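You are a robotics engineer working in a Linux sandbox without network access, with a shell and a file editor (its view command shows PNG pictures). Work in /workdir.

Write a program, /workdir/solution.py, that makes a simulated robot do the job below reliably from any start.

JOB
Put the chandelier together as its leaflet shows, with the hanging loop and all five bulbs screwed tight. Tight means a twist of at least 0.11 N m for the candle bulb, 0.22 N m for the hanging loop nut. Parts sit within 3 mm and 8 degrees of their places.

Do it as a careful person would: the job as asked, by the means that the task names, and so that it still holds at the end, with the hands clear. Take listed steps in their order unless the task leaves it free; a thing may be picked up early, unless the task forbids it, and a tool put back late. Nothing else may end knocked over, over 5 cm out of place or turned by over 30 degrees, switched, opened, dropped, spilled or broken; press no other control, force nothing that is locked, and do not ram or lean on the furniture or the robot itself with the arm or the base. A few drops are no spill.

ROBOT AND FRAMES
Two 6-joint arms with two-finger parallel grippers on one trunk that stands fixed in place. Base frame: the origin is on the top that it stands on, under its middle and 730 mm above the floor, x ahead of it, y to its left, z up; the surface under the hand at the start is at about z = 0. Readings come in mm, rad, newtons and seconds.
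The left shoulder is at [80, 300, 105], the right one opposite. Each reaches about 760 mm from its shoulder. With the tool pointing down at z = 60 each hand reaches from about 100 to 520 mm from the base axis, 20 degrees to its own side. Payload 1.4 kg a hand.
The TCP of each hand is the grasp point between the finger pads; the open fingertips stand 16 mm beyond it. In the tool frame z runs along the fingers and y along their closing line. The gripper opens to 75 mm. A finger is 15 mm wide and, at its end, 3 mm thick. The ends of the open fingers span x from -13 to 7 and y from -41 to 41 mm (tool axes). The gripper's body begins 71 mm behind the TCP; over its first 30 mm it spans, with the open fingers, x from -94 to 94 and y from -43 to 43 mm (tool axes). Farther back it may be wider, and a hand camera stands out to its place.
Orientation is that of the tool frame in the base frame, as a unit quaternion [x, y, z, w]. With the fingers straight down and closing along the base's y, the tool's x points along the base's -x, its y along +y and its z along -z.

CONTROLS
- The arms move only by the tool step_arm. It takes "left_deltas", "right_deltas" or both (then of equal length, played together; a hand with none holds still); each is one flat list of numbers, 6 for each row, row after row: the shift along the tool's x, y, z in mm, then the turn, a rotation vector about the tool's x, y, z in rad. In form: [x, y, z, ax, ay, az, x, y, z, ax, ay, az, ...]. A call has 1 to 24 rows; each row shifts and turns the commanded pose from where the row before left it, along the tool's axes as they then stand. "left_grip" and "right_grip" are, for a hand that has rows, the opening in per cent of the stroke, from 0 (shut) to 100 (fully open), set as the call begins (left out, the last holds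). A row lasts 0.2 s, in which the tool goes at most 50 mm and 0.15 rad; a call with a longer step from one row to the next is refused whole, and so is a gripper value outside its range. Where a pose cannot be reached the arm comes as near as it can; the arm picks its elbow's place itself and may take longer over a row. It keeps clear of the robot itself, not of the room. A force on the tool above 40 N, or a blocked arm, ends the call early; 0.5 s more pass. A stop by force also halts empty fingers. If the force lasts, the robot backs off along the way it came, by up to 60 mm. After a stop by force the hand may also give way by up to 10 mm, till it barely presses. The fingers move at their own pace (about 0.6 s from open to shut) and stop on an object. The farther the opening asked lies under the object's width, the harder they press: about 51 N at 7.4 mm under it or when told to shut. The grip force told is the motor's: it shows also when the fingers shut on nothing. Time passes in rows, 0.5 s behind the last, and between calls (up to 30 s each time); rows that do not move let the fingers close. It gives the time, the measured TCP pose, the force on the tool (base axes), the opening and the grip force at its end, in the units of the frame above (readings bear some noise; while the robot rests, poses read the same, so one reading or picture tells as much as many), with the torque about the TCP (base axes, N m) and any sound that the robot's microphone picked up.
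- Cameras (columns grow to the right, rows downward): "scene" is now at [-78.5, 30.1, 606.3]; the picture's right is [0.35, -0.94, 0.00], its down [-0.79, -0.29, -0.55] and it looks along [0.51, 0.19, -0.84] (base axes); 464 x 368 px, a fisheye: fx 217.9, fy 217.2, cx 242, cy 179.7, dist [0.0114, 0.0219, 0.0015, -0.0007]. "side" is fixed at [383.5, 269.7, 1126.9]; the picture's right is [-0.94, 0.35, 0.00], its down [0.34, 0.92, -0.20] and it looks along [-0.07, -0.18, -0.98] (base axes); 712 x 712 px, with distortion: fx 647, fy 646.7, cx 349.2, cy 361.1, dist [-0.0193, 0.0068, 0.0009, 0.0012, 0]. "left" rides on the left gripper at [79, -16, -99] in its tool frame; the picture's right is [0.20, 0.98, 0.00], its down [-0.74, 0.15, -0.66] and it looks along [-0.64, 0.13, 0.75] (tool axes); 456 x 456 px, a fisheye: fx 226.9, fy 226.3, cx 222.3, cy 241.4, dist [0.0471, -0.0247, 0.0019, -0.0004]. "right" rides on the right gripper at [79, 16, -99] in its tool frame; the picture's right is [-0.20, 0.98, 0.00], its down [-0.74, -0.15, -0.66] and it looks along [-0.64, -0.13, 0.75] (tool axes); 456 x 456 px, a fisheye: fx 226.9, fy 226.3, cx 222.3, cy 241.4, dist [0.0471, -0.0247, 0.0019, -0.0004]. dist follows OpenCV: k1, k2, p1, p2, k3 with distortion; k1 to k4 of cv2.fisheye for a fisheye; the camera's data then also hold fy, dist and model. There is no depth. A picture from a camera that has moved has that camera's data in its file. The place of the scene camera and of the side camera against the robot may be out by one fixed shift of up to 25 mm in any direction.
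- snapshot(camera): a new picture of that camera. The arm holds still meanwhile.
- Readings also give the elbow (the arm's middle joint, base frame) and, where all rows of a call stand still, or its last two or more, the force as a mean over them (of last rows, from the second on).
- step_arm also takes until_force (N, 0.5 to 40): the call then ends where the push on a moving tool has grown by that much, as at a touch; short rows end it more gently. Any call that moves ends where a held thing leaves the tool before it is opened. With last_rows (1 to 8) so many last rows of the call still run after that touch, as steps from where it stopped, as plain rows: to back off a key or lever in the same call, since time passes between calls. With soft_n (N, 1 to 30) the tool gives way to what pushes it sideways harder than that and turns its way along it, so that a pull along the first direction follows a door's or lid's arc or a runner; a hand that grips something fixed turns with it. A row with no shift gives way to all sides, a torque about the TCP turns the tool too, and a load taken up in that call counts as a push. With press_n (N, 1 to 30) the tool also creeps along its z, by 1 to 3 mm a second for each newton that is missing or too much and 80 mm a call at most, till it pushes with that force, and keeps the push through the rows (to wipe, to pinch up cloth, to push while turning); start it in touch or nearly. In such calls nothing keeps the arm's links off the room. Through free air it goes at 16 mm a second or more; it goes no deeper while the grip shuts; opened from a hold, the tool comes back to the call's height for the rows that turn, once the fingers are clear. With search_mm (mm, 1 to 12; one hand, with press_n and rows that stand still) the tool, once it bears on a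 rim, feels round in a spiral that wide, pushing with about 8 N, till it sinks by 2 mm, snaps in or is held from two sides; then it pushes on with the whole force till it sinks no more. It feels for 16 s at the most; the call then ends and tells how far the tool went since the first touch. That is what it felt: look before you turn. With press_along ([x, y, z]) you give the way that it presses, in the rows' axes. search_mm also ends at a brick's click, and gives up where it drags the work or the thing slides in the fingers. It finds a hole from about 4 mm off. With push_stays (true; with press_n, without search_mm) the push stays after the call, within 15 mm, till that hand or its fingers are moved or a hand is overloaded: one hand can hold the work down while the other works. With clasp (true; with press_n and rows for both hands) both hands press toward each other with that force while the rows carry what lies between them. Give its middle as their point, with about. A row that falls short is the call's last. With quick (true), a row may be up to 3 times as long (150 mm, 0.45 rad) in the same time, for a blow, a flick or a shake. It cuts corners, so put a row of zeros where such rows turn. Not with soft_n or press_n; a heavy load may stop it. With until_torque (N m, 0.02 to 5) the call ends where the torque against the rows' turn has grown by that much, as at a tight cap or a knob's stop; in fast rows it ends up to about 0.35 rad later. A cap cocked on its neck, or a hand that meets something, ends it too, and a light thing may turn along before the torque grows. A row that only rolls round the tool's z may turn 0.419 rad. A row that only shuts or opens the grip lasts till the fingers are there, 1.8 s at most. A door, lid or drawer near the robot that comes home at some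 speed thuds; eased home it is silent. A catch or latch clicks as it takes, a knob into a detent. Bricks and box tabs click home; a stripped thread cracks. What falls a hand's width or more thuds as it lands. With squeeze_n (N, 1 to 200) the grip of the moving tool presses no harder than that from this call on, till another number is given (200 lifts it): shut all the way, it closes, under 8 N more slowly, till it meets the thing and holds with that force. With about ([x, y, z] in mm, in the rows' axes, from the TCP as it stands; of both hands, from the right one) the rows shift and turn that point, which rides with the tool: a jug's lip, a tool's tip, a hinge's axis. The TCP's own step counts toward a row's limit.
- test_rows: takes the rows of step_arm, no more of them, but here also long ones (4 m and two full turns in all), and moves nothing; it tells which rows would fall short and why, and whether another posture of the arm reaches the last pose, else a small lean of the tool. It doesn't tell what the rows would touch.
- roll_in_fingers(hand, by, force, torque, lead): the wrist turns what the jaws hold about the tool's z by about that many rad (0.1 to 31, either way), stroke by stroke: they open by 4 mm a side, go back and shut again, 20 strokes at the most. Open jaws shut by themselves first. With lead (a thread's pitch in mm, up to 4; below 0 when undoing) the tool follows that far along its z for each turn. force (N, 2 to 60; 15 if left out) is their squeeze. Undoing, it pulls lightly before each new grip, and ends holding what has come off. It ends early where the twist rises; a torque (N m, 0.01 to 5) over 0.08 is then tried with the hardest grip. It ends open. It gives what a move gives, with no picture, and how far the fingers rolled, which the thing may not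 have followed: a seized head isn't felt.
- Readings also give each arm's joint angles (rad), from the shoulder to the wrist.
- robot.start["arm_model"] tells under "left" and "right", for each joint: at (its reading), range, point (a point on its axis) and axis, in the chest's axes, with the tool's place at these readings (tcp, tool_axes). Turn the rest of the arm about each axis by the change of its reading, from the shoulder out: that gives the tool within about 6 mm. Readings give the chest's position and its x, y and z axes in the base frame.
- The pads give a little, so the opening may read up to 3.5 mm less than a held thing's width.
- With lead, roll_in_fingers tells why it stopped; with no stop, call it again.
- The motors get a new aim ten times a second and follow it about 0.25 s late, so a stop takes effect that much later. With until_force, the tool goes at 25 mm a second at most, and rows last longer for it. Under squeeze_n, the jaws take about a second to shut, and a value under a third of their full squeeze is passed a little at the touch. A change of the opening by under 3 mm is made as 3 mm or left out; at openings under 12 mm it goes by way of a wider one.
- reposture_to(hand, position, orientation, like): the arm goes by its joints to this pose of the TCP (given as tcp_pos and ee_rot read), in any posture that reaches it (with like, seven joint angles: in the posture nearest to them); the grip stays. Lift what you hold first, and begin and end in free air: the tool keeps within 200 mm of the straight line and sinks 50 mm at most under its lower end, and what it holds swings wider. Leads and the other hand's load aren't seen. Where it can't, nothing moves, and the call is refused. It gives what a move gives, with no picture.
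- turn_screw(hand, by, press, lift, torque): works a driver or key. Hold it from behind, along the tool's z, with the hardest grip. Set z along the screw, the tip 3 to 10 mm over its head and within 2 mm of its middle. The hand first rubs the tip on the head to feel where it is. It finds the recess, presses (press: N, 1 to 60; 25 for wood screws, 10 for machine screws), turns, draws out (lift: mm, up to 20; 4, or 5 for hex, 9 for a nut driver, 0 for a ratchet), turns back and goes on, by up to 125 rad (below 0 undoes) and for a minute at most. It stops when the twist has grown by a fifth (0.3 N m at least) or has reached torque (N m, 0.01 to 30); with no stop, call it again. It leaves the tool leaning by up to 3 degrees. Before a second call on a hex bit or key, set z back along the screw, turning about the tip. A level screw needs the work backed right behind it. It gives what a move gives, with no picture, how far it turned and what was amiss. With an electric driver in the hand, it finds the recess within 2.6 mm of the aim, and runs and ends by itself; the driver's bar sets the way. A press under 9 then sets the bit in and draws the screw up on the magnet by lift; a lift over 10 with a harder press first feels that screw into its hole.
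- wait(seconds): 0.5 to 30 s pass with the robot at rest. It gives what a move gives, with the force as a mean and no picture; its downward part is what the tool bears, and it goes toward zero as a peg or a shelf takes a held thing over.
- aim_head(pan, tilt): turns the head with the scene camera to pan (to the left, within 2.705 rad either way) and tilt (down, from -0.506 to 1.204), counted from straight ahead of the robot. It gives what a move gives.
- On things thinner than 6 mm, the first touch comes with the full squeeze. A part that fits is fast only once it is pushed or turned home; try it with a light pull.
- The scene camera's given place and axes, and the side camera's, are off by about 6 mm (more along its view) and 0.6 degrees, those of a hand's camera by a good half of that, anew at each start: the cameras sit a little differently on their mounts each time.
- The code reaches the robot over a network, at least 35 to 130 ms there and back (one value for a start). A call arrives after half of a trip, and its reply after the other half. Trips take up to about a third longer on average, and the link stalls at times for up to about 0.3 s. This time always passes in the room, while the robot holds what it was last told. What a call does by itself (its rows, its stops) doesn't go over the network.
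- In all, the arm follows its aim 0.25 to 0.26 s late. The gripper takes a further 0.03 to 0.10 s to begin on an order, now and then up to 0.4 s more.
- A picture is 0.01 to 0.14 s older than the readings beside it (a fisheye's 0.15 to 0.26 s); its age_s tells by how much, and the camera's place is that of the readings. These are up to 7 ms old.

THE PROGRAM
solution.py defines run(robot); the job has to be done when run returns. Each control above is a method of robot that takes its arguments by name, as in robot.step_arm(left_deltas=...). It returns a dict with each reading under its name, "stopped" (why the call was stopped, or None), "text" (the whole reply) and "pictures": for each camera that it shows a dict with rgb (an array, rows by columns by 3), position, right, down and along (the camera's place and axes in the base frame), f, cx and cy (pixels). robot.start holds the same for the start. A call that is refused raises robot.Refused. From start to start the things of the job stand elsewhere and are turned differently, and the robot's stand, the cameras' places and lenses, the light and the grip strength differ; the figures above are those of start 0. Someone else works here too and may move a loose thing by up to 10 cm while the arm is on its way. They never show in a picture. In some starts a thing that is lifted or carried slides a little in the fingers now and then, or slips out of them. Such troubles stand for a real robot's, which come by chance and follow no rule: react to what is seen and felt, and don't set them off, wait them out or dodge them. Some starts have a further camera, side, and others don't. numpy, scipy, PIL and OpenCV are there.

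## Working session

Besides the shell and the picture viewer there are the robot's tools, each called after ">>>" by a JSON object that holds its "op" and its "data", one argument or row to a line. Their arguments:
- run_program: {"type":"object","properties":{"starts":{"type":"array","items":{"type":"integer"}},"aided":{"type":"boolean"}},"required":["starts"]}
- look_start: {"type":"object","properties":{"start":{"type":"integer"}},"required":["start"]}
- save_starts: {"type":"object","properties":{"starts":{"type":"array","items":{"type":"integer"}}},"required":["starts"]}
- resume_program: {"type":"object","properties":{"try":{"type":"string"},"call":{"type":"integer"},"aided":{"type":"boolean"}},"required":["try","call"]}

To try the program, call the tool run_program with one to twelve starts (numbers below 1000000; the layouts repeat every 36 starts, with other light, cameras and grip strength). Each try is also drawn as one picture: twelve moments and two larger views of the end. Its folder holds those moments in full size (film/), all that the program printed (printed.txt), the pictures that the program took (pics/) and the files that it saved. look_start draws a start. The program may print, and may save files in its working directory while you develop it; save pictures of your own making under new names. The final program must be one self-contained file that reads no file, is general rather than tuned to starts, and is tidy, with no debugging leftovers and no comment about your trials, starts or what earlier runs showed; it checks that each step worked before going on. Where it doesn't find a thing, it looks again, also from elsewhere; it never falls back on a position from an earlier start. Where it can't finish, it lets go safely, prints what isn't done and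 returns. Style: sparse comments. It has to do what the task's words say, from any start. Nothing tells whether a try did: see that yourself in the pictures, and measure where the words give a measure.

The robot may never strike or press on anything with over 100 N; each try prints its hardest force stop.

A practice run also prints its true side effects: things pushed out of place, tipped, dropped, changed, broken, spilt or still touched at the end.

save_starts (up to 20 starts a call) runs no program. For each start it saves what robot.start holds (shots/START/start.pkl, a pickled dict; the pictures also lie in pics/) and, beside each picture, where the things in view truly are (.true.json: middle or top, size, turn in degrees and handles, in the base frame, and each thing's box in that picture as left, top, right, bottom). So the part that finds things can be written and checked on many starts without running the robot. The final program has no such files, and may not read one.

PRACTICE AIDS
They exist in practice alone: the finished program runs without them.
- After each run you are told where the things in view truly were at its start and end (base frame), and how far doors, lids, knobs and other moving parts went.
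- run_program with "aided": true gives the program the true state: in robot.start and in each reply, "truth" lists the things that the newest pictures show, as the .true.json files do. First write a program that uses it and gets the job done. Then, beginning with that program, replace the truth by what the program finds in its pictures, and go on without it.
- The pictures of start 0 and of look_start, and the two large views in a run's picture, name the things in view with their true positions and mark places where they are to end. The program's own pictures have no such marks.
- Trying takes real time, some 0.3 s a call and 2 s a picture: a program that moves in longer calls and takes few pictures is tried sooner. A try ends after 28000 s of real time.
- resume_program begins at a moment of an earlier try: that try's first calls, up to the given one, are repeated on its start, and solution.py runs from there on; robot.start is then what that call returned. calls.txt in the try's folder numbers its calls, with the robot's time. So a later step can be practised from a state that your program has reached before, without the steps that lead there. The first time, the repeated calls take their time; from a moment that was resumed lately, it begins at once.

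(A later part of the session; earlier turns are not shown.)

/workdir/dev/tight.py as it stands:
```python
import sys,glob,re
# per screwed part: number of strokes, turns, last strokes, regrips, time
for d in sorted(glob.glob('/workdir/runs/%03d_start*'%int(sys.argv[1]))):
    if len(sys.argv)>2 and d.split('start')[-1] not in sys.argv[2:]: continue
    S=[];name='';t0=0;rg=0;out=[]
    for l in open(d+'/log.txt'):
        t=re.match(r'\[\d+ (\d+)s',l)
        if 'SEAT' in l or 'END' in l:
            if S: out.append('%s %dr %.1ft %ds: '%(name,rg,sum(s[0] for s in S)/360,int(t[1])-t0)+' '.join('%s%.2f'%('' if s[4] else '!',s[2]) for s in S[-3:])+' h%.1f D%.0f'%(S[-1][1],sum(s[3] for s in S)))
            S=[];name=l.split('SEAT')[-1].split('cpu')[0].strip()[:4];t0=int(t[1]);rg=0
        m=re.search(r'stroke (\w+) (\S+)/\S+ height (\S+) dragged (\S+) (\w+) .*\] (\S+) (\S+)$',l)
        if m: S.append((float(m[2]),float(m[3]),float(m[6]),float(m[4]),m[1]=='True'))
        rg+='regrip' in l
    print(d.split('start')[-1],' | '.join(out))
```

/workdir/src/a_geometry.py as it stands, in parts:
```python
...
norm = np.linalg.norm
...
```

>>> {"op": "run_program", "data": {
  "starts": [56,57,58,59,60,61,62,63,64,65,66,67]
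}}

```text
start 56: the program ran to its end; ended at 2697 s after 1657 calls; force stops 0; side effects: none; picture: runs/030_start56/film.png
truly, at the start (base frame, mm): chandelier frame middle [397.0, 90.0, 115.0], turned -90.0 degrees; brass drip cup middle [485.0, 465.0, 27.0], turned -90.0 degrees; candle sleeve middle [258.0, 397.0, 40.0], turned -100.0 degrees; brass drip cup middle [485.0, 380.0, 27.0], turned -90.0 degrees; candle sleeve middle [249.0, 461.0, 40.0], turned -139.0 degrees; brass drip cup middle [485.0, 295.0, 27.0], turned -90.0 degrees; candle sleeve middle [266.0, 336.0, 40.0], turned 119.0 degrees; brass drip cup middle [400.0, 465.0, 27.0], turned -90.0 degrees; candle sleeve middle [197.0, 139.0, 40.0], turned 69.0 degrees; brass drip cup middle [400.0, 380.0, 27.0], turned -90.0 degrees; candle sleeve middle [181.0, 406.0, 28.0], turned -38.0 degrees; brass column foot middle [234.0, -349.0, 15.0], turned 2.0 degrees; wooden column vase middle [544.0, -352.0, 25.0], turned -23.0 degrees; green column ball middle [240.0, -270.0, 29.0], turned -118.0 degrees; brass column neck middle [548.0, -255.0, 14.0], turned -134.0 degrees; candle bulb middle [495.0, -84.0, 29.0], turned 104.0 degrees
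truly, at the end (base frame, mm): chandelier frame middle [401.0, 86.0, 115.0], turned -92.0 degrees; brass drip cup middle [424.0, -30.0, 99.0], turned -152.0 degrees; candle sleeve middle [424.0, -31.0, 123.0], turned 169.0 degrees; brass drip cup middle [511.0, 83.0, 99.0], turned -132.0 degrees; candle sleeve middle [512.0, 82.0, 123.0], turned 150.0 degrees; brass drip cup middle [430.0, 200.0, 99.0], turned -107.0 degrees; candle sleeve middle [288.0, 17.0, 123.0], turned 39.0 degrees; brass drip cup middle [293.0, 160.0, 99.0], turned -147.0 degrees; candle sleeve middle [430.0, 201.0, 123.0], turned 82.0 degrees; brass drip cup middle [289.0, 17.0, 99.0], turned -153.0 degrees; candle sleeve middle [293.0, 160.0, 123.0], turned -139.0 degrees; brass column foot middle [389.0, 86.0, 95.0], turned 141.0 degrees; wooden column vase middle [389.0, 86.0, 128.0], turned -30.0 degrees; green column ball middle [390.0, 86.0, 170.0], turned -32.0 degrees; brass column neck middle [390.0, 86.0, 194.0], turned -85.0 degrees; candle bulb middle [289.0, 17.0, 184.0], turned -104.0 degrees

start 57: the program ran to its end; ended at 2849 s after 1730 calls; force stops 0; side effects: none; picture: runs/030_start57/film.png
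truly, at the start (base frame, mm): chandelier frame middle [397.0, 90.0, 115.0], turned -90.0 degrees; brass drip cup middle [485.0, 465.0, 27.0], turned -90.0 degrees; candle sleeve middle [462.0, 524.0, 28.0], turned -67.0 degrees; brass drip cup middle [485.0, 380.0, 27.0], turned -90.0 degrees; candle sleeve middle [219.0, 185.0, 40.0], turned 178.0 degrees; brass drip cup middle [485.0, 295.0, 27.0], turned -90.0 degrees; candle sleeve middle [288.0, 487.0, 40.0], turned -73.0 degrees; brass drip cup middle [400.0, 465.0, 27.0], turned -90.0 degrees; candle sleeve middle [196.0, 234.0, 40.0], turned 78.0 degrees; brass drip cup middle [400.0, 380.0, 27.0], turned -90.0 degrees; candle sleeve middle [149.0, 146.0, 12.0], turned 103.0 degrees; brass column foot middle [325.0, -125.0, 20.0], turned -90.0 degrees; wooden column vase middle [322.0, -376.0, 25.0], turned -61.0 degrees; green column ball middle [489.0, -352.0, 17.0], turned -20.0 degrees; brass column neck middle [158.0, -138.0, 8.0], turned 128.0 degrees; candle bulb middle [403.0, -296.0, 29.0], turned -6.0 degrees
truly, at the end (base frame, mm): chandelier frame middle [398.0, 87.0, 115.0], turned -89.0 degrees; brass drip cup middle [288.0, 15.0, 99.0], turned -160.0 degrees; candle sleeve middle [423.0, 203.0, 123.0], turned -108.0 degrees; brass drip cup middle [508.0, 88.0, 99.0], turned -130.0 degrees; candle sleeve middle [287.0, 157.0, 123.0], turned 151.0 degrees; brass drip cup middle [422.0, 203.0, 99.0], turned -95.0 degrees; candle sleeve middle [508.0, 88.0, 123.0], turned -142.0 degrees; brass drip cup middle [287.0, 158.0, 99.0], turned -144.0 degrees; candle sleeve middle [425.0, -28.0, 123.0], turned 30.0 degrees; brass drip cup middle [425.0, -28.0, 99.0], turned -156.0 degrees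; candle sleeve middle [78.0, 156.0, 12.0], turned 102.0 degrees; brass column foot middle [386.0, 87.0, 95.0], turned -50.0 degrees; wooden column vase middle [386.0, 86.0, 128.0], turned -4.0 degrees; green column ball middle [386.0, 87.0, 170.0], turned -62.0 degrees; brass column neck middle [386.0, 87.0, 194.0], turned 70.0 degrees; candle bulb middle [286.0, 158.0, 184.0], turned 10.0 degrees
sleeve: the sleeve isn't where it was
sleeve: the arm fell short
sleeve: the arm fell short
sleeve: the arm fell short
sleeve: the arm fell short
[1008 1655s] FAILED 14 sleeve

start 58: the program ran to its end; ended at 3378 s after 1979 calls; force stops 0; side effects: none; picture: runs/030_start58/film.png
truly, at the start (base frame, mm): chandelier frame middle [393.0, -45.0, 115.0], turned -94.0 degrees; brass drip cup middle [485.0, 365.0, 27.0], turned -90.0 degrees; candle sleeve middle [139.0, 410.0, 12.0], turned -144.0 degrees; brass drip cup middle [485.0, 280.0, 27.0], turned -90.0 degrees; candle sleeve middle [350.0, 136.0, 40.0], turned -64.0 degrees; brass drip cup middle [485.0, 195.0, 27.0], turned -90.0 degrees; candle sleeve middle [202.0, -5.0, 40.0], turned -58.0 degrees; brass drip cup middle [400.0, 365.0, 27.0], turned -90.0 degrees; candle sleeve middle [444.0, 424.0, 28.0], turned 137.0 degrees; brass drip cup middle [400.0, 280.0, 27.0], turned -90.0 degrees; candle sleeve middle [153.0, 46.0, 12.0], turned -90.0 degrees; brass column foot middle [160.0, -331.0, 8.0], turned 140.0 degrees; wooden column vase middle [526.0, -458.0, 25.0], turned -46.0 degrees; green column ball middle [407.0, -399.0, 29.0], turned -20.0 degrees; brass column neck middle [305.0, -353.0, 20.0], turned -67.0 degrees; candle bulb middle [259.0, -473.0, 17.0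], turned -156.0 degrees
truly, at the end (base frame, mm): chandelier frame middle [394.0, -42.0, 115.0], turned -98.0 degrees; brass drip cup middle [405.0, -160.0, 99.0], turned -111.0 degrees; candle sleeve middle [276.0, -98.0, 123.0], turned -30.0 degrees; brass drip cup middle [294.0, 44.0, 99.0], turned -146.0 degrees; candle sleeve middle [405.0, -160.0, 123.0], turned -93.0 degrees; brass drip cup middle [276.0, -98.0, 99.0], turned -144.0 degrees; candle sleeve middle [504.0, -56.0, 123.0], turned -91.0 degrees; brass drip cup middle [436.0, 69.0, 99.0], turned -138.0 degrees; candle sleeve middle [436.0, 70.0, 123.0], turned 83.0 degrees; brass drip cup middle [504.0, -56.0, 99.0], turned -152.0 degrees; candle sleeve middle [295.0, 44.0, 123.0], turned -34.0 degrees; brass column foot middle [383.0, -40.0, 95.0], turned -145.0 degrees; wooden column vase middle [383.0, -40.0, 128.0], turned 65.0 degrees; green column ball middle [383.0, -40.0, 170.0], turned 34.0 degrees; brass column neck middle [383.0, -40.0, 194.0], turned -36.0 degrees; candle bulb middle [436.0, 70.0, 184.0], turned 95.0 degrees
foot: the arm fell short
foot: the arm fell short
sleeve: the arm fell short
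bulb: no free way
bulb: it can't be made out in the fingers

start 59: the program ran to its end; ended at 1431 s after 928 calls; force stops 0; side effects: none; picture: runs/030_start59/film.png
truly, at the start (base frame, mm): chandelier frame middle [397.0, 90.0, 115.0], turned -90.0 degrees; brass drip cup middle [485.0, 465.0, 27.0], turned -90.0 degrees; candle sleeve middle [248.0, 281.0, 40.0], turned -103.0 degrees; brass drip cup middle [485.0, 380.0, 27.0], turned -90.0 degrees; candle sleeve middle [270.0, 397.0, 40.0], turned -64.0 degrees; brass drip cup middle [485.0, 295.0, 27.0], turned -90.0 degrees; candle sleeve middle [388.0, 306.0, 40.0], turned 19.0 degrees; brass drip cup middle [400.0, 465.0, 27.0], turned -90.0 degrees; candle sleeve middle [218.0, 118.0, 40.0], turned -108.0 degrees; brass drip cup middle [400.0, 380.0, 27.0], turned -90.0 degrees; candle sleeve middle [154.0, 339.0, 12.0], turned -95.0 degrees; brass column foot middle [486.0, -371.0, 8.0], turned 33.0 degrees; wooden column vase middle [226.0, -312.0, 37.0], turned 83.0 degrees; green column ball middle [165.0, -62.0, 17.0], turned 130.0 degrees; brass column neck middle [244.0, -250.0, 20.0], turned -91.0 degrees; candle bulb middle [578.0, -292.0, 17.0], turned -45.0 degrees
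truly, at the end (base frame, mm): chandelier frame middle [398.0, 89.0, 115.0], turned -90.0 degrees; brass drip cup middle [424.0, 205.0, 99.0], turned -118.0 degrees; candle sleeve middle [287.0, 17.0, 123.0], turned -174.0 degrees; brass drip cup middle [424.0, -26.0, 99.0], turned -150.0 degrees; candle sleeve middle [424.0, 206.0, 123.0], turned -105.0 degrees; brass drip cup middle [509.0, 89.0, 99.0], turned -119.0 degrees; candle sleeve middle [425.0, -27.0, 123.0], turned -7.0 degrees; brass drip cup middle [287.0, 161.0, 99.0], turned -150.0 degrees; candle sleeve middle [508.0, 89.0, 123.0], turned -104.0 degrees; brass drip cup middle [288.0, 17.0, 99.0], turned -151.0 degrees; candle sleeve middle [287.0, 160.0, 123.0], turned -130.0 degrees; brass column foot middle [386.0, 90.0, 95.0], turned 84.0 degrees; wooden column vase middle [386.0, 89.0, 128.0], turned 82.0 degrees; green column ball middle [386.0, 90.0, 170.0], turned -177.0 degrees; brass column neck middle [386.0, 90.0, 194.0], turned -5.0 degrees; candle bulb middle [578.0, -292.0, 17.0], turned -45.0 degrees
ball: the ball isn't where it was
Traceback (most recent call last):
  File "solution.py", line 2000, in let_go
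    arm.set_grip(opening)
    ~~~~~~~~~~~~^^^^^^^^^
  File "solution.py", line 1382, in set_grip
    self.play([self.aim], squeeze_n=squeeze, **{self.side + "_grip": 100 * opening / STROKE})
    ~~~~~~~~~^^^^^^^^^^^^^^^^^^^^^^^^^^^^^^^^^^^^^^^^^^^^^^^^^^^^^^^^^^^^^^^^^^^^^^^^^^^^^^^^
  File "solution.py", line 1303, in play
    raise Stuck(refusal) from None
<run_path>.Stuck: 100.13333333333333 is not a number from 0 to 100

start 60: the program ran to its end; ended at 2668 s after 1511 calls; force stops 0; side effects: none; picture: runs/030_start60/film.png
truly, at the start (base frame, mm): chandelier frame middle [397.0, 90.0, 115.0], turned -90.0 degrees; brass drip cup middle [485.0, 465.0, 27.0], turned -90.0 degrees; candle sleeve middle [293.0, 402.0, 40.0], turned -51.0 degrees; brass drip cup middle [485.0, 380.0, 27.0], turned -90.0 degrees; candle sleeve middle [401.0, 319.0, 40.0], turned 82.0 degrees; brass drip cup middle [485.0, 295.0, 27.0], turned -90.0 degrees; candle sleeve middle [312.0, 255.0, 40.0], turned -17.0 degrees; brass drip cup middle [400.0, 465.0, 27.0], turned -90.0 degrees; candle sleeve middle [159.0, 210.0, 12.0], turned 91.0 degrees; brass drip cup middle [400.0, 380.0, 27.0], turned -90.0 degrees; candle sleeve middle [156.0, 339.0, 12.0], turned -86.0 degrees; brass column foot middle [408.0, -310.0, 20.0], turned 105.0 degrees; wooden column vase middle [529.0, -368.0, 25.0], turned 143.0 degrees; green column ball middle [161.0, -117.0, 17.0], turned -50.0 degrees; brass column neck middle [350.0, -239.0, 20.0], turned 175.0 degrees; candle bulb middle [250.0, -102.0, 29.0], turned -34.0 degrees
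truly, at the end (base frame, mm): chandelier frame middle [399.0, 79.0, 115.0], turned -94.0 degrees; brass drip cup middle [432.0, 193.0, 99.0], turned -124.0 degrees; candle sleeve middle [417.0, -38.0, 123.0], turned -137.0 degrees; brass drip cup middle [508.0, 72.0, 99.0], turned -136.0 degrees; candle sleeve middle [432.0, 193.0, 123.0], turned 70.0 degrees; brass drip cup middle [416.0, -38.0, 99.0], turned -118.0 degrees; candle sleeve middle [508.0, 72.0, 123.0], turned -39.0 degrees; brass drip cup middle [293.0, 158.0, 99.0], turned -148.0 degrees; candle sleeve middle [293.0, 158.0, 123.0], turned -160.0 degrees; brass drip cup middle [284.0, 16.0, 99.0], turned 167.0 degrees; candle sleeve middle [284.0, 15.0, 123.0], turned 176.0 degrees; brass column foot middle [387.0, 80.0, 95.0], turned 98.0 degrees; wooden column vase middle [387.0, 80.0, 128.0], turned 171.0 degrees; green column ball middle [387.0, 80.0, 170.0], turned 50.0 degrees; brass column neck middle [387.0, 80.0, 194.0], turned -134.0 degrees; candle bulb middle [432.0, 193.0, 184.0], turned -7.0 degrees

start 61: the program ran to its end; ended at 2547 s after 1534 calls; force stops 0; side effects: none; picture: runs/030_start61/film.png
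truly, at the start (base frame, mm): chandelier frame middle [390.0, 60.0, 115.0], turned -94.0 degrees; brass drip cup middle [506.0, 427.0, 27.0], turned -94.0 degrees; candle sleeve middle [148.0, 218.0, 12.0], turned 87.0 degrees; brass drip cup middle [500.0, 342.0, 27.0], turned -94.0 degrees; candle sleeve middle [229.0, 169.0, 40.0], turned -173.0 degrees; brass drip cup middle [493.0, 258.0, 27.0], turned -94.0 degrees; candle sleeve middle [352.0, 293.0, 40.0], turned 153.0 degrees; brass drip cup middle [421.0, 434.0, 27.0], turned -94.0 degrees; candle sleeve middle [302.0, 366.0, 40.0], turned 71.0 degrees; brass drip cup middle [415.0, 349.0, 27.0], turned -94.0 degrees; candle sleeve middle [222.0, 447.0, 40.0], turned 116.0 degrees; brass column foot middle [498.0, -279.0, 20.0], turned 4.0 degrees; wooden column vase middle [433.0, -118.0, 37.0], turned -3.0 degrees; green column ball middle [395.0, -246.0, 29.0], turned -9.0 degrees; brass column neck middle [276.0, -106.0, 20.0], turned 17.0 degrees; candle bulb middle [500.0, -120.0, 28.0], turned 119.0 degrees
truly, at the end (base frame, mm): chandelier frame middle [398.0, 39.0, 115.0], turned -104.0 degrees; brass drip cup middle [452.0, 145.0, 99.0], turned -132.0 degrees; candle sleeve middle [274.0, -4.0, 123.0], turned 81.0 degrees; brass drip cup middle [309.0, 135.0, 99.0], turned -133.0 degrees; candle sleeve middle [395.0, -79.0, 123.0], turned 141.0 degrees; brass drip cup middle [396.0, -80.0, 99.0], turned -161.0 degrees; candle sleeve middle [505.0, 12.0, 123.0], turned 108.0 degrees; brass drip cup middle [274.0, -3.0, 99.0], turned -163.0 degrees; candle sleeve middle [452.0, 145.0, 123.0], turned 41.0 degrees; brass drip cup middle [506.0, 12.0, 99.0], turned -152.0 degrees; candle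 sleeve middle [309.0, 135.0, 123.0], turned 35.0 degrees; brass column foot middle [387.0, 42.0, 95.0], turned -7.0 degrees; wooden column vase middle [387.0, 42.0, 128.0], turned -18.0 degrees; green column ball middle [386.0, 42.0, 170.0], turned -29.0 degrees; brass column neck middle [386.0, 41.0, 194.0], turned 13.0 degrees; candle bulb middle [273.0, -4.0, 184.0], turned 44.0 degrees

start 62: the program ran to its end; ended at 3163 s after 1828 calls; force stops 0; side effects: none; picture: runs/030_start62/film.png
truly, at the start (base frame, mm): chandelier frame middle [397.0, -110.0, 115.0], turned -90.0 degrees; brass drip cup middle [485.0, 265.0, 27.0], turned -90.0 degrees; candle sleeve middle [222.0, 265.0, 40.0], turned -68.0 degrees; brass drip cup middle [485.0, 180.0, 27.0], turned -90.0 degrees; candle sleeve middle [149.0, 168.0, 12.0], turned -85.0 degrees; brass drip cup middle [485.0, 95.0, 27.0], turned -90.0 degrees; candle sleeve middle [277.0, 283.0, 40.0], turned 30.0 degrees; brass drip cup middle [400.0, 265.0, 27.0], turned -90.0 degrees; candle sleeve middle [251.0, 147.0, 40.0], turned 68.0 degrees; brass drip cup middle [400.0, 180.0, 27.0], turned -90.0 degrees; candle sleeve middle [153.0, 219.0, 12.0], turned 87.0 degrees; brass column foot middle [438.0, -560.0, 8.0], turned 10.0 degrees; wooden column vase middle [344.0, -607.0, 18.0], turned -119.0 degrees; green column ball middle [176.0, -501.0, 17.0], turned 93.0 degrees; brass column neck middle [151.0, -393.0, 8.0], turned 57.0 degrees; candle bulb middle [530.0, -571.0, 18.0], turned -72.0 degrees
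truly, at the end (base frame, mm): chandelier frame middle [395.0, -109.0, 115.0], turned -94.0 degrees; brass drip cup middle [280.0, -173.0, 99.0], turned -166.0 degrees; candle sleeve middle [428.0, 5.0, 123.0], turned -132.0 degrees; brass drip cup middle [429.0, 5.0, 99.0], turned -114.0 degrees; candle sleeve middle [289.0, -30.0, 123.0], turned -69.0 degrees; brass drip cup middle [504.0, -116.0, 99.0], turned -103.0 degrees; candle sleeve middle [413.0, -226.0, 123.0], turned -51.0 degrees; brass drip cup middle [290.0, -30.0, 99.0], turned -144.0 degrees; candle sleeve middle [505.0, -116.0, 123.0], turned 21.0 degrees; brass drip cup middle [413.0, -226.0, 99.0], turned -134.0 degrees; candle sleeve middle [280.0, -173.0, 123.0], turned -59.0 degrees; brass column foot middle [382.0, -108.0, 95.0], turned -19.0 degrees; wooden column vase middle [384.0, -108.0, 128.0], turned -145.0 degrees; green column ball middle [383.0, -108.0, 170.0], turned 165.0 degrees; brass column neck middle [383.0, -108.0, 194.0], turned 62.0 degrees; candle bulb middle [428.0, 5.0, 184.0], turned 89.0 degrees
ball: it is held the wrong way
bulb: the bulb has come off

start 63: the program ran to its end; ended at 2615 s after 1526 calls; force stops 0; side effects: none; picture: runs/030_start63/film.png
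truly, at the start (base frame, mm): chandelier frame middle [397.0, 90.0, 115.0], turned -90.0 degrees; brass drip cup middle [485.0, 465.0, 27.0], turned -90.0 degrees; candle sleeve middle [378.0, 523.0, 28.0], turned 120.0 degrees; brass drip cup middle [485.0, 380.0, 27.0], turned -90.0 degrees; candle sleeve middle [583.0, 502.0, 12.0], turned -95.0 degrees; brass drip cup middle [485.0, 295.0, 27.0], turned -90.0 degrees; candle sleeve middle [265.0, 422.0, 40.0], turned -47.0 degrees; brass drip cup middle [400.0, 465.0, 27.0], turned -90.0 degrees; candle sleeve middle [222.0, 351.0, 40.0], turned 176.0 degrees; brass drip cup middle [400.0, 380.0, 27.0], turned -90.0 degrees; candle sleeve middle [273.0, 299.0, 40.0], turned -56.0 degrees; brass column foot middle [390.0, -378.0, 8.0], turned -20.0 degrees; wooden column vase middle [513.0, -183.0, 37.0], turned -177.0 degrees; green column ball middle [356.0, -306.0, 29.0], turned -173.0 degrees; brass column neck middle [207.0, -123.0, 20.0], turned 103.0 degrees; candle bulb middle [255.0, -227.0, 29.0], turned -70.0 degrees
truly, at the end (base frame, mm): chandelier frame middle [396.0, 100.0, 115.0], turned -99.0 degrees; brass drip cup middle [405.0, -18.0, 99.0], turned -171.0 degrees; candle sleeve middle [505.0, 83.0, 123.0], turned 30.0 degrees; brass drip cup middle [439.0, 210.0, 99.0], turned -122.0 degrees; candle sleeve middle [277.0, 46.0, 123.0], turned -22.0 degrees; brass drip cup middle [505.0, 83.0, 99.0], turned -130.0 degrees; candle sleeve middle [439.0, 210.0, 123.0], turned -97.0 degrees; brass drip cup middle [277.0, 46.0, 99.0], turned -167.0 degrees; candle sleeve middle [298.0, 187.0, 123.0], turned 98.0 degrees; brass drip cup middle [298.0, 188.0, 99.0], turned -127.0 degrees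; candle sleeve middle [405.0, -18.0, 123.0], turned -134.0 degrees; brass column foot middle [384.0, 102.0, 95.0], turned -11.0 degrees; wooden column vase middle [384.0, 102.0, 128.0], turned -136.0 degrees; green column ball middle [384.0, 102.0, 170.0], turned -132.0 degrees; brass column neck middle [384.0, 102.0, 194.0], turned 163.0 degrees; candle bulb middle [405.0, -18.0, 184.0], turned -109.0 degrees

start 64: the program ran to its end; ended at 2805 s after 1678 calls; force stops 0; side effects: none; picture: runs/030_start64/film.png
truly, at the start (base frame, mm): chandelier frame middle [371.0, 88.0, 115.0], turned 84.0 degrees; brass drip cup middle [466.0, 462.0, 27.0], turned -89.0 degrees; candle sleeve middle [205.0, 290.0, 40.0], turned -102.0 degrees; brass drip cup middle [467.0, 377.0, 27.0], turned -89.0 degrees; candle sleeve middle [414.0, 288.0, 40.0], turned 105.0 degrees; brass drip cup middle [469.0, 292.0, 27.0], turned -89.0 degrees; candle sleeve middle [260.0, 401.0, 40.0], turned -43.0 degrees; brass drip cup middle [381.0, 460.0, 27.0], turned -89.0 degrees; candle sleeve middle [350.0, 304.0, 40.0], turned -140.0 degrees; brass drip cup middle [382.0, 375.0, 27.0], turned -89.0 degrees; candle sleeve middle [193.0, 197.0, 40.0], turned 73.0 degrees; brass column foot middle [383.0, -362.0, 14.0], turned 171.0 degrees; wooden column vase middle [245.0, -361.0, 25.0], turned -148.0 degrees; green column ball middle [202.0, -91.0, 29.0], turned -2.0 degrees; brass column neck middle [499.0, -229.0, 20.0], turned 107.0 degrees; candle bulb middle [563.0, -204.0, 16.0], turned 80.0 degrees
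truly, at the end (base frame, mm): chandelier frame middle [369.0, 89.0, 115.0], turned 84.0 degrees; brass drip cup middle [470.0, 6.0, 99.0], turned -131.0 degrees; candle sleeve middle [259.0, 101.0, 123.0], turned 178.0 degrees; brass drip cup middle [487.0, 148.0, 99.0], turned -113.0 degrees; candle sleeve middle [486.0, 148.0, 123.0], turned 85.0 degrees; brass drip cup middle [330.0, -23.0, 99.0], turned -142.0 degrees; candle sleeve middle [355.0, 206.0, 123.0], turned -99.0 degrees; brass drip cup middle [259.0, 101.0, 99.0], turned -166.0 degrees; candle sleeve middle [471.0, 5.0, 123.0], turned -179.0 degrees; brass drip cup middle [356.0, 206.0, 99.0], turned -109.0 degrees; candle sleeve middle [330.0, -24.0, 123.0], turned 23.0 degrees; brass column foot middle [380.0, 87.0, 95.0], turned 163.0 degrees; wooden column vase middle [380.0, 88.0, 128.0], turned -30.0 degrees; green column ball middle [380.0, 88.0, 170.0], turned 40.0 degrees; brass column neck middle [381.0, 88.0, 194.0], turned -144.0 degrees; candle bulb middle [355.0, 207.0, 184.0], turned 29.0 degrees
foot: the grip missed

start 65: the program ran to its end; ended at 3165 s after 1795 calls; force stops 0; side effects: none; picture: runs/030_start65/film.png
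truly, at the start (base frame, mm): chandelier frame middle [384.0, 15.0, 115.0], turned -178.0 degrees; brass drip cup middle [487.0, 402.0, 27.0], turned -88.0 degrees; candle sleeve middle [313.0, 213.0, 40.0], turned -75.0 degrees; brass drip cup middle [490.0, 317.0, 27.0], turned -88.0 degrees; candle sleeve middle [231.0, 214.0, 40.0], turned -70.0 degrees; brass drip cup middle [492.0, 232.0, 27.0], turned -88.0 degrees; candle sleeve middle [274.0, 365.0, 40.0], turned 2.0 degrees; brass drip cup middle [402.0, 399.0, 27.0], turned -88.0 degrees; candle sleeve middle [448.0, 175.0, 40.0], turned -54.0 degrees; brass drip cup middle [405.0, 314.0, 27.0], turned -88.0 degrees; candle sleeve middle [274.0, 422.0, 40.0], turned 72.0 degrees; brass column foot middle [568.0, -415.0, 14.0], turned -154.0 degrees; wooden column vase middle [201.0, -392.0, 25.0], turned -66.0 degrees; green column ball middle [407.0, -281.0, 29.0], turned -91.0 degrees; brass column neck middle [271.0, -462.0, 8.0], turned 173.0 degrees; candle bulb middle [531.0, -153.0, 29.0], turned 90.0 degrees
truly, at the end (base frame, mm): chandelier frame middle [379.0, 3.0, 115.0], turned 169.0 degrees; brass drip cup middle [359.0, -105.0, 99.0], turned -168.0 degrees; candle sleeve middle [488.0, -44.0, 123.0], turned -108.0 degrees; brass drip cup middle [489.0, -44.0, 99.0], turned -156.0 degrees; candle sleeve middle [261.0, 0.0, 123.0], turned -129.0 degrees; brass drip cup middle [330.0, 125.0, 99.0], turned -111.0 degrees; candle sleeve middle [330.0, 125.0, 123.0], turned -64.0 degrees; brass drip cup middle [260.0, -1.0, 99.0], turned -160.0 degrees; candle sleeve middle [359.0, -105.0, 123.0], turned -75.0 degrees; brass drip cup middle [471.0, 98.0, 99.0], turned -131.0 degrees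; candle sleeve middle [471.0, 98.0, 123.0], turned 13.0 degrees; brass column foot middle [381.0, 15.0, 95.0], turned -47.0 degrees; wooden column vase middle [381.0, 15.0, 128.0], turned -57.0 degrees; green column ball middle [382.0, 15.0, 170.0], turned -93.0 degrees; brass column neck middle [381.0, 15.0, 194.0], turned -158.0 degrees; candle bulb middle [488.0, -45.0, 184.0], turned -98.0 degrees
ball: out of reach
ball: the ball isn't where it was
cup: stopped in row 8 (left hand): the held thing left the tool; the commanded pose is now the measured one
bulb: stopped in row 8 (right hand): the held thing left the tool; the commanded pose is now the measured one

start 66: the program ran to its end; ended at 2801 s after 1610 calls; force stops 0; side effects: none; picture: runs/030_start66/film.png
truly, at the start (base frame, mm): chandelier frame middle [397.0, -10.0, 115.0], turned -90.0 degrees; brass drip cup middle [485.0, 365.0, 27.0], turned -90.0 degrees; candle sleeve middle [342.0, 178.0, 40.0], turned -37.0 degrees; brass drip cup middle [485.0, 280.0, 27.0], turned -90.0 degrees; candle sleeve middle [274.0, 460.0, 12.0], turned 177.0 degrees; brass drip cup middle [485.0, 195.0, 27.0], turned -90.0 degrees; candle sleeve middle [216.0, 401.0, 40.0], turned 32.0 degrees; brass drip cup middle [400.0, 365.0, 27.0], turned -90.0 degrees; candle sleeve middle [230.0, 113.0, 40.0], turned 157.0 degrees; brass drip cup middle [400.0, 280.0, 27.0], turned -90.0 degrees; candle sleeve middle [267.0, 325.0, 40.0], turned -96.0 degrees; brass column foot middle [402.0, -185.0, 20.0], turned -170.0 degrees; wooden column vase middle [429.0, -381.0, 37.0], turned -9.0 degrees; green column ball middle [562.0, -285.0, 17.0], turned -83.0 degrees; brass column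 neck middle [202.0, -307.0, 20.0], turned -134.0 degrees; candle bulb middle [270.0, -417.0, 29.0], turned 154.0 degrees
truly, at the end (base frame, mm): chandelier frame middle [393.0, -6.0, 115.0], turned -95.0 degrees; brass drip cup middle [503.0, -16.0, 99.0], turned -137.0 degrees; candle sleeve middle [503.0, -17.0, 123.0], turned -53.0 degrees; brass drip cup middle [409.0, -124.0, 99.0], turned -145.0 degrees; candle sleeve middle [290.0, 75.0, 123.0], turned -146.0 degrees; brass drip cup middle [290.0, 75.0, 99.0], turned -133.0 degrees; candle sleeve middle [277.0, -68.0, 123.0], turned -109.0 degrees; brass drip cup middle [430.0, 107.0, 99.0], turned -133.0 degrees; candle sleeve middle [409.0, -124.0, 123.0], turned 142.0 degrees; brass drip cup middle [277.0, -68.0, 99.0], turned -154.0 degrees; candle sleeve middle [430.0, 106.0, 123.0], turned -164.0 degrees; brass column foot middle [381.0, -5.0, 95.0], turned -162.0 degrees; wooden column vase middle [382.0, -6.0, 128.0], turned 50.0 degrees; green column ball middle [382.0, -5.0, 170.0], turned -34.0 degrees; brass column neck middle [381.0, -5.0, 194.0], turned -97.0 degrees; candle bulb middle [503.0, -17.0, 184.0], turned -104.0 degrees
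neck: the neck isn't where it was

start 67: the program ran to its end; ended at 2995 s after 1779 calls; force stops 0; side effects: none; picture: runs/030_start67/film.png
truly, at the start (base frame, mm): chandelier frame middle [402.0, 99.0, 115.0], turned -90.0 degrees; brass drip cup middle [488.0, 474.0, 27.0], turned -90.0 degrees; candle sleeve middle [381.0, 270.0, 40.0], turned 29.0 degrees; brass drip cup middle [488.0, 389.0, 27.0], turned -90.0 degrees; candle sleeve middle [159.0, 500.0, 12.0], turned 93.0 degrees; brass drip cup middle [489.0, 304.0, 27.0], turned -90.0 degrees; candle sleeve middle [573.0, 419.0, 12.0], turned 82.0 degrees; brass drip cup middle [403.0, 474.0, 27.0], turned -90.0 degrees; candle sleeve middle [221.0, 212.0, 40.0], turned 152.0 degrees; brass drip cup middle [403.0, 389.0, 27.0], turned -90.0 degrees; candle sleeve middle [262.0, 288.0, 40.0], turned -48.0 degrees; brass column foot middle [435.0, -190.0, 20.0], turned -132.0 degrees; wooden column vase middle [237.0, -311.0, 37.0], turned -174.0 degrees; green column ball middle [471.0, -374.0, 17.0], turned -41.0 degrees; brass column neck middle [167.0, -108.0, 8.0], turned -136.0 degrees; candle bulb middle [581.0, -292.0, 17.0], turned -22.0 degrees
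truly, at the end (base frame, mm): chandelier frame middle [407.0, 97.0, 115.0], turned -95.0 degrees; brass drip cup middle [423.0, -21.0, 99.0], turned -165.0 degrees; candle sleeve middle [517.0, 86.0, 123.0], turned -3.0 degrees; brass drip cup middle [517.0, 86.0, 99.0], turned -137.0 degrees; candle sleeve middle [291.0, 35.0, 123.0], turned 44.0 degrees; brass drip cup middle [444.0, 210.0, 99.0], turned -104.0 degrees; candle sleeve middle [304.0, 178.0, 123.0], turned -76.0 degrees; brass drip cup middle [304.0, 178.0, 99.0], turned -149.0 degrees; candle sleeve middle [444.0, 209.0, 123.0], turned 135.0 degrees; brass drip cup middle [291.0, 35.0, 99.0], turned -154.0 degrees; candle sleeve middle [422.0, -21.0, 123.0], turned -103.0 degrees; brass column foot middle [396.0, 97.0, 95.0], turned -95.0 degrees; wooden column vase middle [396.0, 98.0, 128.0], turned -177.0 degrees; green column ball middle [396.0, 97.0, 170.0], turned -21.0 degrees; brass column neck middle [396.0, 98.0, 194.0], turned -30.0 degrees; candle bulb middle [443.0, 210.0, 184.0], turned -46.0 degrees
bulb: out of reach
```

```bash
cd /workdir && grep -h PROBE runs/030_*/log.txt | python3 -c "
import sys,re,numpy as np
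n=0;bad=0
for l in sys.stdin:
    a=[np.array(x.split(),float) for x in re.findall(r'\[([-\d. e+]+)\]',l)]; n+=1
    if np.linalg.norm(a[-1]*[1,1,100])>3: bad+=1; print(l.strip())
print(n,bad)"; for s in 57 58 59 62 64 65 66 67; do echo == $s; grep -E "TROUBLE|FAILED|TEXT|CRASH" runs/030_start$s/log.txt | sed 's/hand out of reach, approached as far as the arm can//' | cut -c1-150; done; python3 dev/tight.py 30 | cut -c1-170
```

```text
70 0
== 57
[793 1226s] TROUBLE the sleeve isn't where it was
[849 1343s] TEXT left : row 15 (row 15: the arm would meet the robot's body; short by 18.0 mm and 0.07 rad)
[849 1343s] TROUBLE the arm fell short
[902 1451s] TEXT left : row 11 (row 11: the arm would meet the robot's body; short by 17.0 mm and 0.035 rad)
[902 1451s] TROUBLE the arm fell short
[957 1555s] TEXT right : row 22 (row 22: the arm would meet the robot's body; short by 7.0 mm and 0.017 rad)
[957 1555s] TROUBLE the arm fell short
[1008 1655s] TEXT left : row 13 (row 13: the arm would meet the robot's body; short by 13.0 mm and 0.052 rad)
[1008 1655s] TROUBLE the arm fell short
[1008 1655s] FAILED 14 sleeve
== 58
[61 136s] TEXT right : row 3 (row 3: the arm would meet the robot's body; short by 4.0 mm and 0.035 rad)
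[61 136s] TROUBLE the arm fell short
[126 271s] TEXT left : row 2 (row 2: the arm would meet the other arm; short by 27.0 mm and 0.052 rad)
[126 271s] TROUBLE the arm fell short
[336 618s] TEXT right : row 1 (row 1: the arm can't take that pose from this posture; short by 0.0 mm and 0.052 rad)
[1030 1652s] TEXT left : row 20 (row 20: the arm would meet the robot's body; short by 6.0 mm and 0.035 rad)
[1030 1652s] TROUBLE the arm fell short
[1612 2684s] TROUBLE no free way
[1713 2855s] TROUBLE it can't be made out in the fingers
== 59
[152 269s] TROUBLE the ball isn't where it was
[716 1160s] TEXT left : row 1 (row 1: the arm would meet the robot's body; short by 3.0 mm and 0.035 rad)
[927 1430s] CRASH Traceback (most recent call last):
== 62
[167 315s] TROUBLE it is held the wrong way
[1386 2312s] TEXT heard: thud
[1389 2316s] TROUBLE the bulb has come off
== 64
[76 142s] TROUBLE the grip missed
== 65
[160 285s] TROUBLE out of reach
[228 421s] TROUBLE the ball isn't where it was
[614 1139s] TROUBLE stopped in row 8 (left hand): the held thing left the tool; the commanded pose is now the measured one
[1116 1836s] TROUBLE stopped in row 8 (right hand): the held thing left the tool; the commanded pose is now the measured one
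== 66
[189 346s] TROUBLE the neck isn't where it was
== 67
[921 1493s] TROUBLE out of reach
[1680 2808s] TEXT right : row 1 (row 1: the arm can't take that pose from this posture; short by 0.0 mm and 0.052 rad)
56 4 lo 14r 4.1t 389s: 0.21 0.34 0.57 h0.1 D1 | 15 b 20r 3.0t 345s: 0.33 0.31 0.63 h0.5 D0 | 16 b 9r 3.0t 223s: 0.13 0.30 0.80 h0.7 D1 | 17 b 8r 3.0t 277s: 0.14 0.36 0.54
57 4 lo 12r 4.1t 354s: 0.18 0.47 0.56 h0.2 D-0 | 15 b 22r 3.2t 365s: 0.20 0.36 0.66 h0.4 D-1 | 16 b 8r 3.0t 236s: 0.19 0.31 0.46 h0.8 D0 | 17 b 8r 3.0t 253s: 0.27 0.30 0.
58 4 lo 13r 3.8t 370s: 0.27 0.32 0.54 h0.3 D1 | 15 b 18r 3.0t 367s: 0.20 0.33 0.64 h0.6 D-0 | 16 b 8r 3.0t 282s: 0.19 0.34 0.89 h0.7 D1 | 17 b 8r 3.0t 186s: 0.27 0.30 0.5
59 4 lo 12r 3.9t 318s: 0.29 0.50 0.54 h0.1 D1
60 4 lo 13r 4.1t 377s: 0.51 0.35 0.74 h0.3 D5 | 15 b 21r 3.0t 351s: 0.18 0.35 0.78 h0.7 D0 | 16 b 8r 3.0t 254s: 0.24 0.30 0.65 h0.8 D-0 | 17 b 8r 3.0t 205s: 0.27 0.32 0.5
61 4 lo 11r 4.0t 301s: 0.15 0.37 0.55 h0.1 D10 | 15 b 15r 3.0t 306s: 0.23 0.32 0.78 h0.6 D-1 | 16 b 9r 3.0t 264s: 0.22 0.31 0.65 h0.8 D-1 | 17 b 8r 3.0t 223s: 0.26 0.35 0
62 4 lo 13r 4.1t 385s: 0.30 0.34 0.69 h0.2 D1 | 15 b 19r 3.0t 357s: 0.35 0.32 0.56 h0.5 D-2 | 16 b 9r 3.0t 234s: 0.21 0.29 0.44 h0.7 D2 | 17 b 14r 4.5t 503s: 0.23 0.33 0.
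63 4 lo 12r 4.1t 389s: 0.39 0.44 0.72 h0.3 D7 | 15 b 20r 3.0t 339s: 0.20 0.33 0.55 h0.6 D-1 | 16 b 9r 3.0t 224s: 0.26 0.31 0.71 h0.8 D2 | 17 b 8r 3.0t 228s: 0.19 0.35 0.6
64 4 lo 13r 4.1t 366s: 0.20 0.44 0.64 h0.2 D1 | 15 b 12r 3.0t 296s: 0.13 0.20 0.55 h0.6 D-1 | 16 b 10r 3.0t 239s: 0.28 0.31 0.58 h0.6 D1 | 17 b 8r 3.0t 260s: 0.16 0.33 0.
65 4 lo 14r 4.2t 439s: 0.14 0.32 0.57 h0.1 D9 | 15 b 12r 3.0t 390s: 0.17 0.35 0.99 h0.6 D0 | 16 b 10r 3.0t 268s: 0.24 0.28 0.69 h0.7 D-0 | 17 b 8r 3.0t 192s: 0.21 0.31 0.
66 4 lo 12r 4.1t 448s: 0.22 0.12 0.54 h0.3 D1 | 15 b 20r 3.0t 338s: 0.27 0.30 0.76 h0.7 D-1 | 16 b 8r 3.0t 204s: 0.27 0.28 0.57 h0.7 D2 | 17 b 8r 3.1t 254s: 0.32 0.34 0.7
67 4 lo 15r 4.2t 435s: 0.43 0.48 0.58 h0.2 D2 | 15 b 22r 3.0t 549s: 0.27 0.30 0.75 h0.7 D-0 | 16 b 9r 3.1t 239s: 0.18 0.29 0.90 h0.8 D0 | 17 b 8r 3.0t 282s: 0.28 0.29 0.6
```

```bash
cd /workdir && dev/lf 30 57 785 1010 "retry" | head -50; grep PICK runs/030_start57/log.txt | cut -c1-110 | sed -n 1,18p; for n in 849 902 957 1008; do awk -v n=$n '$1==n' runs/030_start57/moves.txt | sed -E 's/\| band[^|]*//' | cut -c1-220;  grep -A22 "^$n " runs/030_start57/texts.txt | grep -E "tcp_pos|joint angles" | head -4 | tr '\n' ' '; echo; done; cat src/c_parts.py | sed -n 55,96p
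```

```text
[787 1215s] lower 0.00 [ 0.19 0.19 -1.02 -3.74 -6.24 0. ] [True, True] [395.18 79.51 -0.03]
[791 1219s] seated [-0.19 0.35 -0.73 0. 0. -0. ] [True, True]
[791 1219s] checkpoint SEAT 14 sleeve cpu 302
[791 1219s] PICK sleeve left 0.89 direct 0 [161.09 141.95 12.53] 82.50
[793 1226s] TROUBLE the sleeve isn't where it was
[807 1255s] find on 0.05 [-2.08 3.73 59.67 -0. 0.02 0. ]
[848 1330s] PICK sleeve left 0.98 direct 0 [ 90.74 154.6 12.19] 75.00
[849 1343s] TEXT left hand out of reach, approached as far as the arm can: row 15 (row 15: the arm would meet the robot's body; short b
[849 1343s] TROUBLE the arm fell short
[860 1366s] find on 0.04 [-0.49 3.16 54.68 -0.01 0.01 -0. ]
[901 1442s] PICK sleeve left 2.49 direct 0 [ 91.45 155.02 12.58] 90.00
[902 1451s] TEXT left hand out of reach, approached as far as the arm can: row 11 (row 11: the arm would meet the robot's body; short b
[902 1451s] TROUBLE the arm fell short
[913 1474s] find on 0.04 [-3.48 4.27 50.92 -0.03 0.03 0. ]
[956 1544s] PICK sleeve right 3.07 direct 0 [ 91.1 154.85 12.27] 60.00
[957 1555s] TEXT right hand out of reach, approached as far as the arm can: row 22 (row 22: the arm would meet the robot's body; short 
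[957 1555s] TROUBLE the arm fell short
[969 1581s] find on 0.04 [ 4.32 -3.28 52.06 0.01 -0. -0. ]
[1007 1646s] PICK sleeve left 3.62 direct 0 [ 91.52 154.54 10.46] 67.50
[1008 1655s] TEXT left hand out of reach, approached as far as the arm can: row 13 (row 13: the arm would meet the robot's body; short 
[1008 1655s] TROUBLE the arm fell short
[1008 1655s] FAILED 14 sleeve
[1009 1658s] checkpoint SEAT 15 bulb cpu 348
[52 106s] PICK foot left 5.41 direct 0 [ 330.3  -133.08   19.7 ] 45.00
[97 172s] PICK vase right 1.24 direct 0 [ 319.79 -384.62   25.67] 45.00
[142 241s] PICK ball right 0.71 direct 0 [ 487.19 -363.95   17.86] 45.00
[187 320s] PICK neck right 2.13 direct 0 [ 162.19 -141.11    7.66] 45.00
[229 383s] PICK loop left 8.78 relay 0 [ 152.07 -204.98   10.42] -75.00
[251 439s] PICK loop left 3.70 direct 0 [340.36 237.07  22.77] 75.00
[407 748s] PICK cup left 0.30 direct 0 [504.3  367.12  27.  ] 37.50
[453 792s] PICK cup left 0.30 direct 0 [501.87 282.16  27.  ] 22.50
[491 837s] PICK cup left 0.30 direct 0 [419.33 369.55  27.  ] 37.50
[541 914s] PICK cup left 0.30 direct 0 [421.76 454.51  27.  ] 22.50
[582 959s] PICK cup left 0.30 direct 0 [506.72 452.09  27.  ] 37.50
[629 1011s] PICK sleeve left 0.45 direct 0 [309.75 480.46  34.46] 37.50
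[665 1062s] PICK sleeve left 0.45 direct 0 [485.06 511.33  29.72] 30.00
[718 1128s] PICK sleeve left 0.53 direct 0 [210.7  228.68  41.9 ] 37.50
[759 1172s] PICK sleeve left 0.48 direct 0 [232.25 179.19  41.73] 30.00
[791 1219s] PICK sleeve left 0.89 direct 0 [161.09 141.95  12.53] 82.50
[848 1330s] PICK sleeve left 0.98 direct 0 [ 90.74 154.6   12.19] 75.00
[901 1442s] PICK sleeve left 2.49 direct 0 [ 91.45 155.02  12.58] 90.00
 849 l v42 F| q -0.80 -0.25  0.82 -0.40 -0.25  0.96 | go -1068   259   704   -51  -259   961 | miss    74   -17   -64    35    14   -71 | lag   -13     2    16    -1    -7    15 | mm [19.9 -0.2 14.7] [1.8, 1.3, 3.3]
left_tcp_pos: [105.8, 168.0, 78.6] left_joint angles: [0.719, -0.265, 0.0, 2.327, 1.29, 1.358, 0.923] right_tcp_pos: [276.8, -349.3, 279.8] right_joint angles: [-0.223, -0.511, 0.0, 1.679, 1.232, 1.578, 0.028] 
 902 l v42 F| q -1.06 -0.42  0.85 -0.41 -0.01  1.23 | go -1321    82   719   -67   -16  1229 | miss   109   -13   -60     2   -27  -109 | lag   -11    10     3     1     3    15 | mm [20.4 -7.  17.3] [1.1, 2.0, 3.4]
left_tcp_pos: [108.5, 164.4, 77.4] left_joint angles: [0.937, -0.435, 0.0, 2.354, 1.237, 1.564, 1.152] right_tcp_pos: [278.0, -351.0, 280.7] right_joint angles: [-0.223, -0.504, 0.0, 1.67, 1.234, 1.588, 0.037] 
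 957 r v42 F| q  1.24  0.98 -0.78 -0.08  0.54 -0.97 | go  1486  1487  -870   251   540  -964 | miss   -16   -27    -6   -11   -27    -9 | lag     7    42   -19    40    27    18 | mm [11.5  2.2  9.1] [0.4, -1.8, 1.1]
left_tcp_pos: [258.4, 362.2, 266.9] left_joint angles: [-0.281, -0.494, 0.0, 1.677, 1.316, 1.609, 0.033] right_tcp_pos: [93.1, 160.5, 77.2] right_joint angles: [1.248, 0.949, 0.0, 0.798, 1.471, 1.054, 1.002] 
1008 l v42 F| q -0.48 -0.17  0.82 -0.43 -0.37  0.60 | go  -723   332   720   -99  -394   570 | miss   -79  -204   -14    31    60  -117 | lag   -11    10    13    -9   -18    15 | mm [-2.1  5.1 20.1] [0.8, 2.0, 3.2]
left_tcp_pos: [117.5, 186.8, 80.4] left_joint angles: [0.545, -0.375, 0.0, 2.377, 1.248, 1.288, 0.51] right_tcp_pos: [278.9, -351.8, 280.1] right_joint angles: [-0.23, -0.51, 0.0, 1.682, 1.222, 1.583, 0.035] 
# Sections of a finger: z, its span in x, its outer face, and its inner face at both ends of the span.
FINGER_SECTIONS = [(16, -4.7, 6.2, 3.6, 0, 0), (0.7, -18.2, 5.2, 4.1, 0, 0.1), (-47, -58.9, 7.6, 21.4, 2.6, 1.1),
                   (-62, -80, 5.9, 24, 3.9, 2)]
FINGERS = {sign: Group([(Block([(x, sign * y, z) for z, x0, x1, outer, y0, y1 in pair
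                                for x, y in ((x0, y0), (x0, outer), (x1, y1), (x1, outer))], GREY), EYE)
                        for pair in zip(FINGER_SECTIONS, FINGER_SECTIONS[1:])]) for sign in (1, -1)}
PALM = Group([(box((-94, -62, -70), (8, 62, -60), GREY), EYE), (box((-88, -46, -92), (3, 46, -70), GREY), EYE),
              (Lathe([(0, -200), (31, -200), (31, -92), (0, -92)], GREY), shift(-44, 0, 0))])


UPPER_ARM, FOREARM, WRIST = rod(38, -35, 300, GREY), rod(38, -35, 285, GREY), rod(52, -110, 35, GREY)
CAMERA = Group([(rod(18, -130, -95, GREY), shift(86, 0, 0)), (Tube([(-20, -126), (80, -126)], 14, GREY), EYE)])
STAND = Group([(box((-34, -101, 0), (40, 101, 18), GREY), EYE), (rod(42, 0, 140, GREY), EYE)])
MAST = Lathe([(0, 0), (70, 0), (70, 50), (42, 140), (42, 700), (0, 700)], GREY)


def hand_things(tool, opening, margin=0.0):
    fingers = [Thing(FINGERS[sign], tool @ shift(0, sign * opening / 2, 0), margin=margin) for sign in (1, -1)]
    return fingers + [Thing(PALM, tool, margin=margin)]


def camera_place(side):
    return np.array([86.0, -17.0 * SIDES[side], -110.0])


def hand_balls(side, opening):
    """Balls (x, y, z, radius) that cover a hand; those far from the fingertips have room to spare."""
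    finger = [(14, 1.8, [-4, 0, 4.5]), (8, 2.1, [-9, -3, 3.5]), (0, 2.4, [-15.5, -9, -3, 3.5]),
              (-10, 4.2, [-22, -14, -6, 2]), (-21, 6.2, [-30, -20, -10, 0]), (-34, 8.5, [-39, -26, -14, -2]),
              (-48, 11, [-49, -34, -19, -4]), (-62, 13, [-80, -62, -44, -25, -6])]
    balls = [(x, s * (opening / 2 + r), z, r) for s in (1, -1) for z, r, xs in finger for x in xs]
    balls += [(x, y, -76, 18) for x in (-78, -56, -32, -8) for y in (-46, -23, 0, 23, 46)]
    balls += [(-44, 0, z, 36) for z in (-115, -150, -185)]
    balls += [(x, -10 * SIDES[side], -126, 12) for x in (5, 25, 45, 65)] + [(*camera_place(side), 24)]
    return np.array(balls, float)


LINK_BALLS = {1: [(0, 0, z, 45) for z in (130, 200, 264)],
              2: [(245 * t, 0, 60 * t, 45) for t in (0.25, 0.5, 0.75, 1)],
              3: [(40, 0, -35, 38), (40, 0, -74, 38), (0, 0, -50, 40)]}
```

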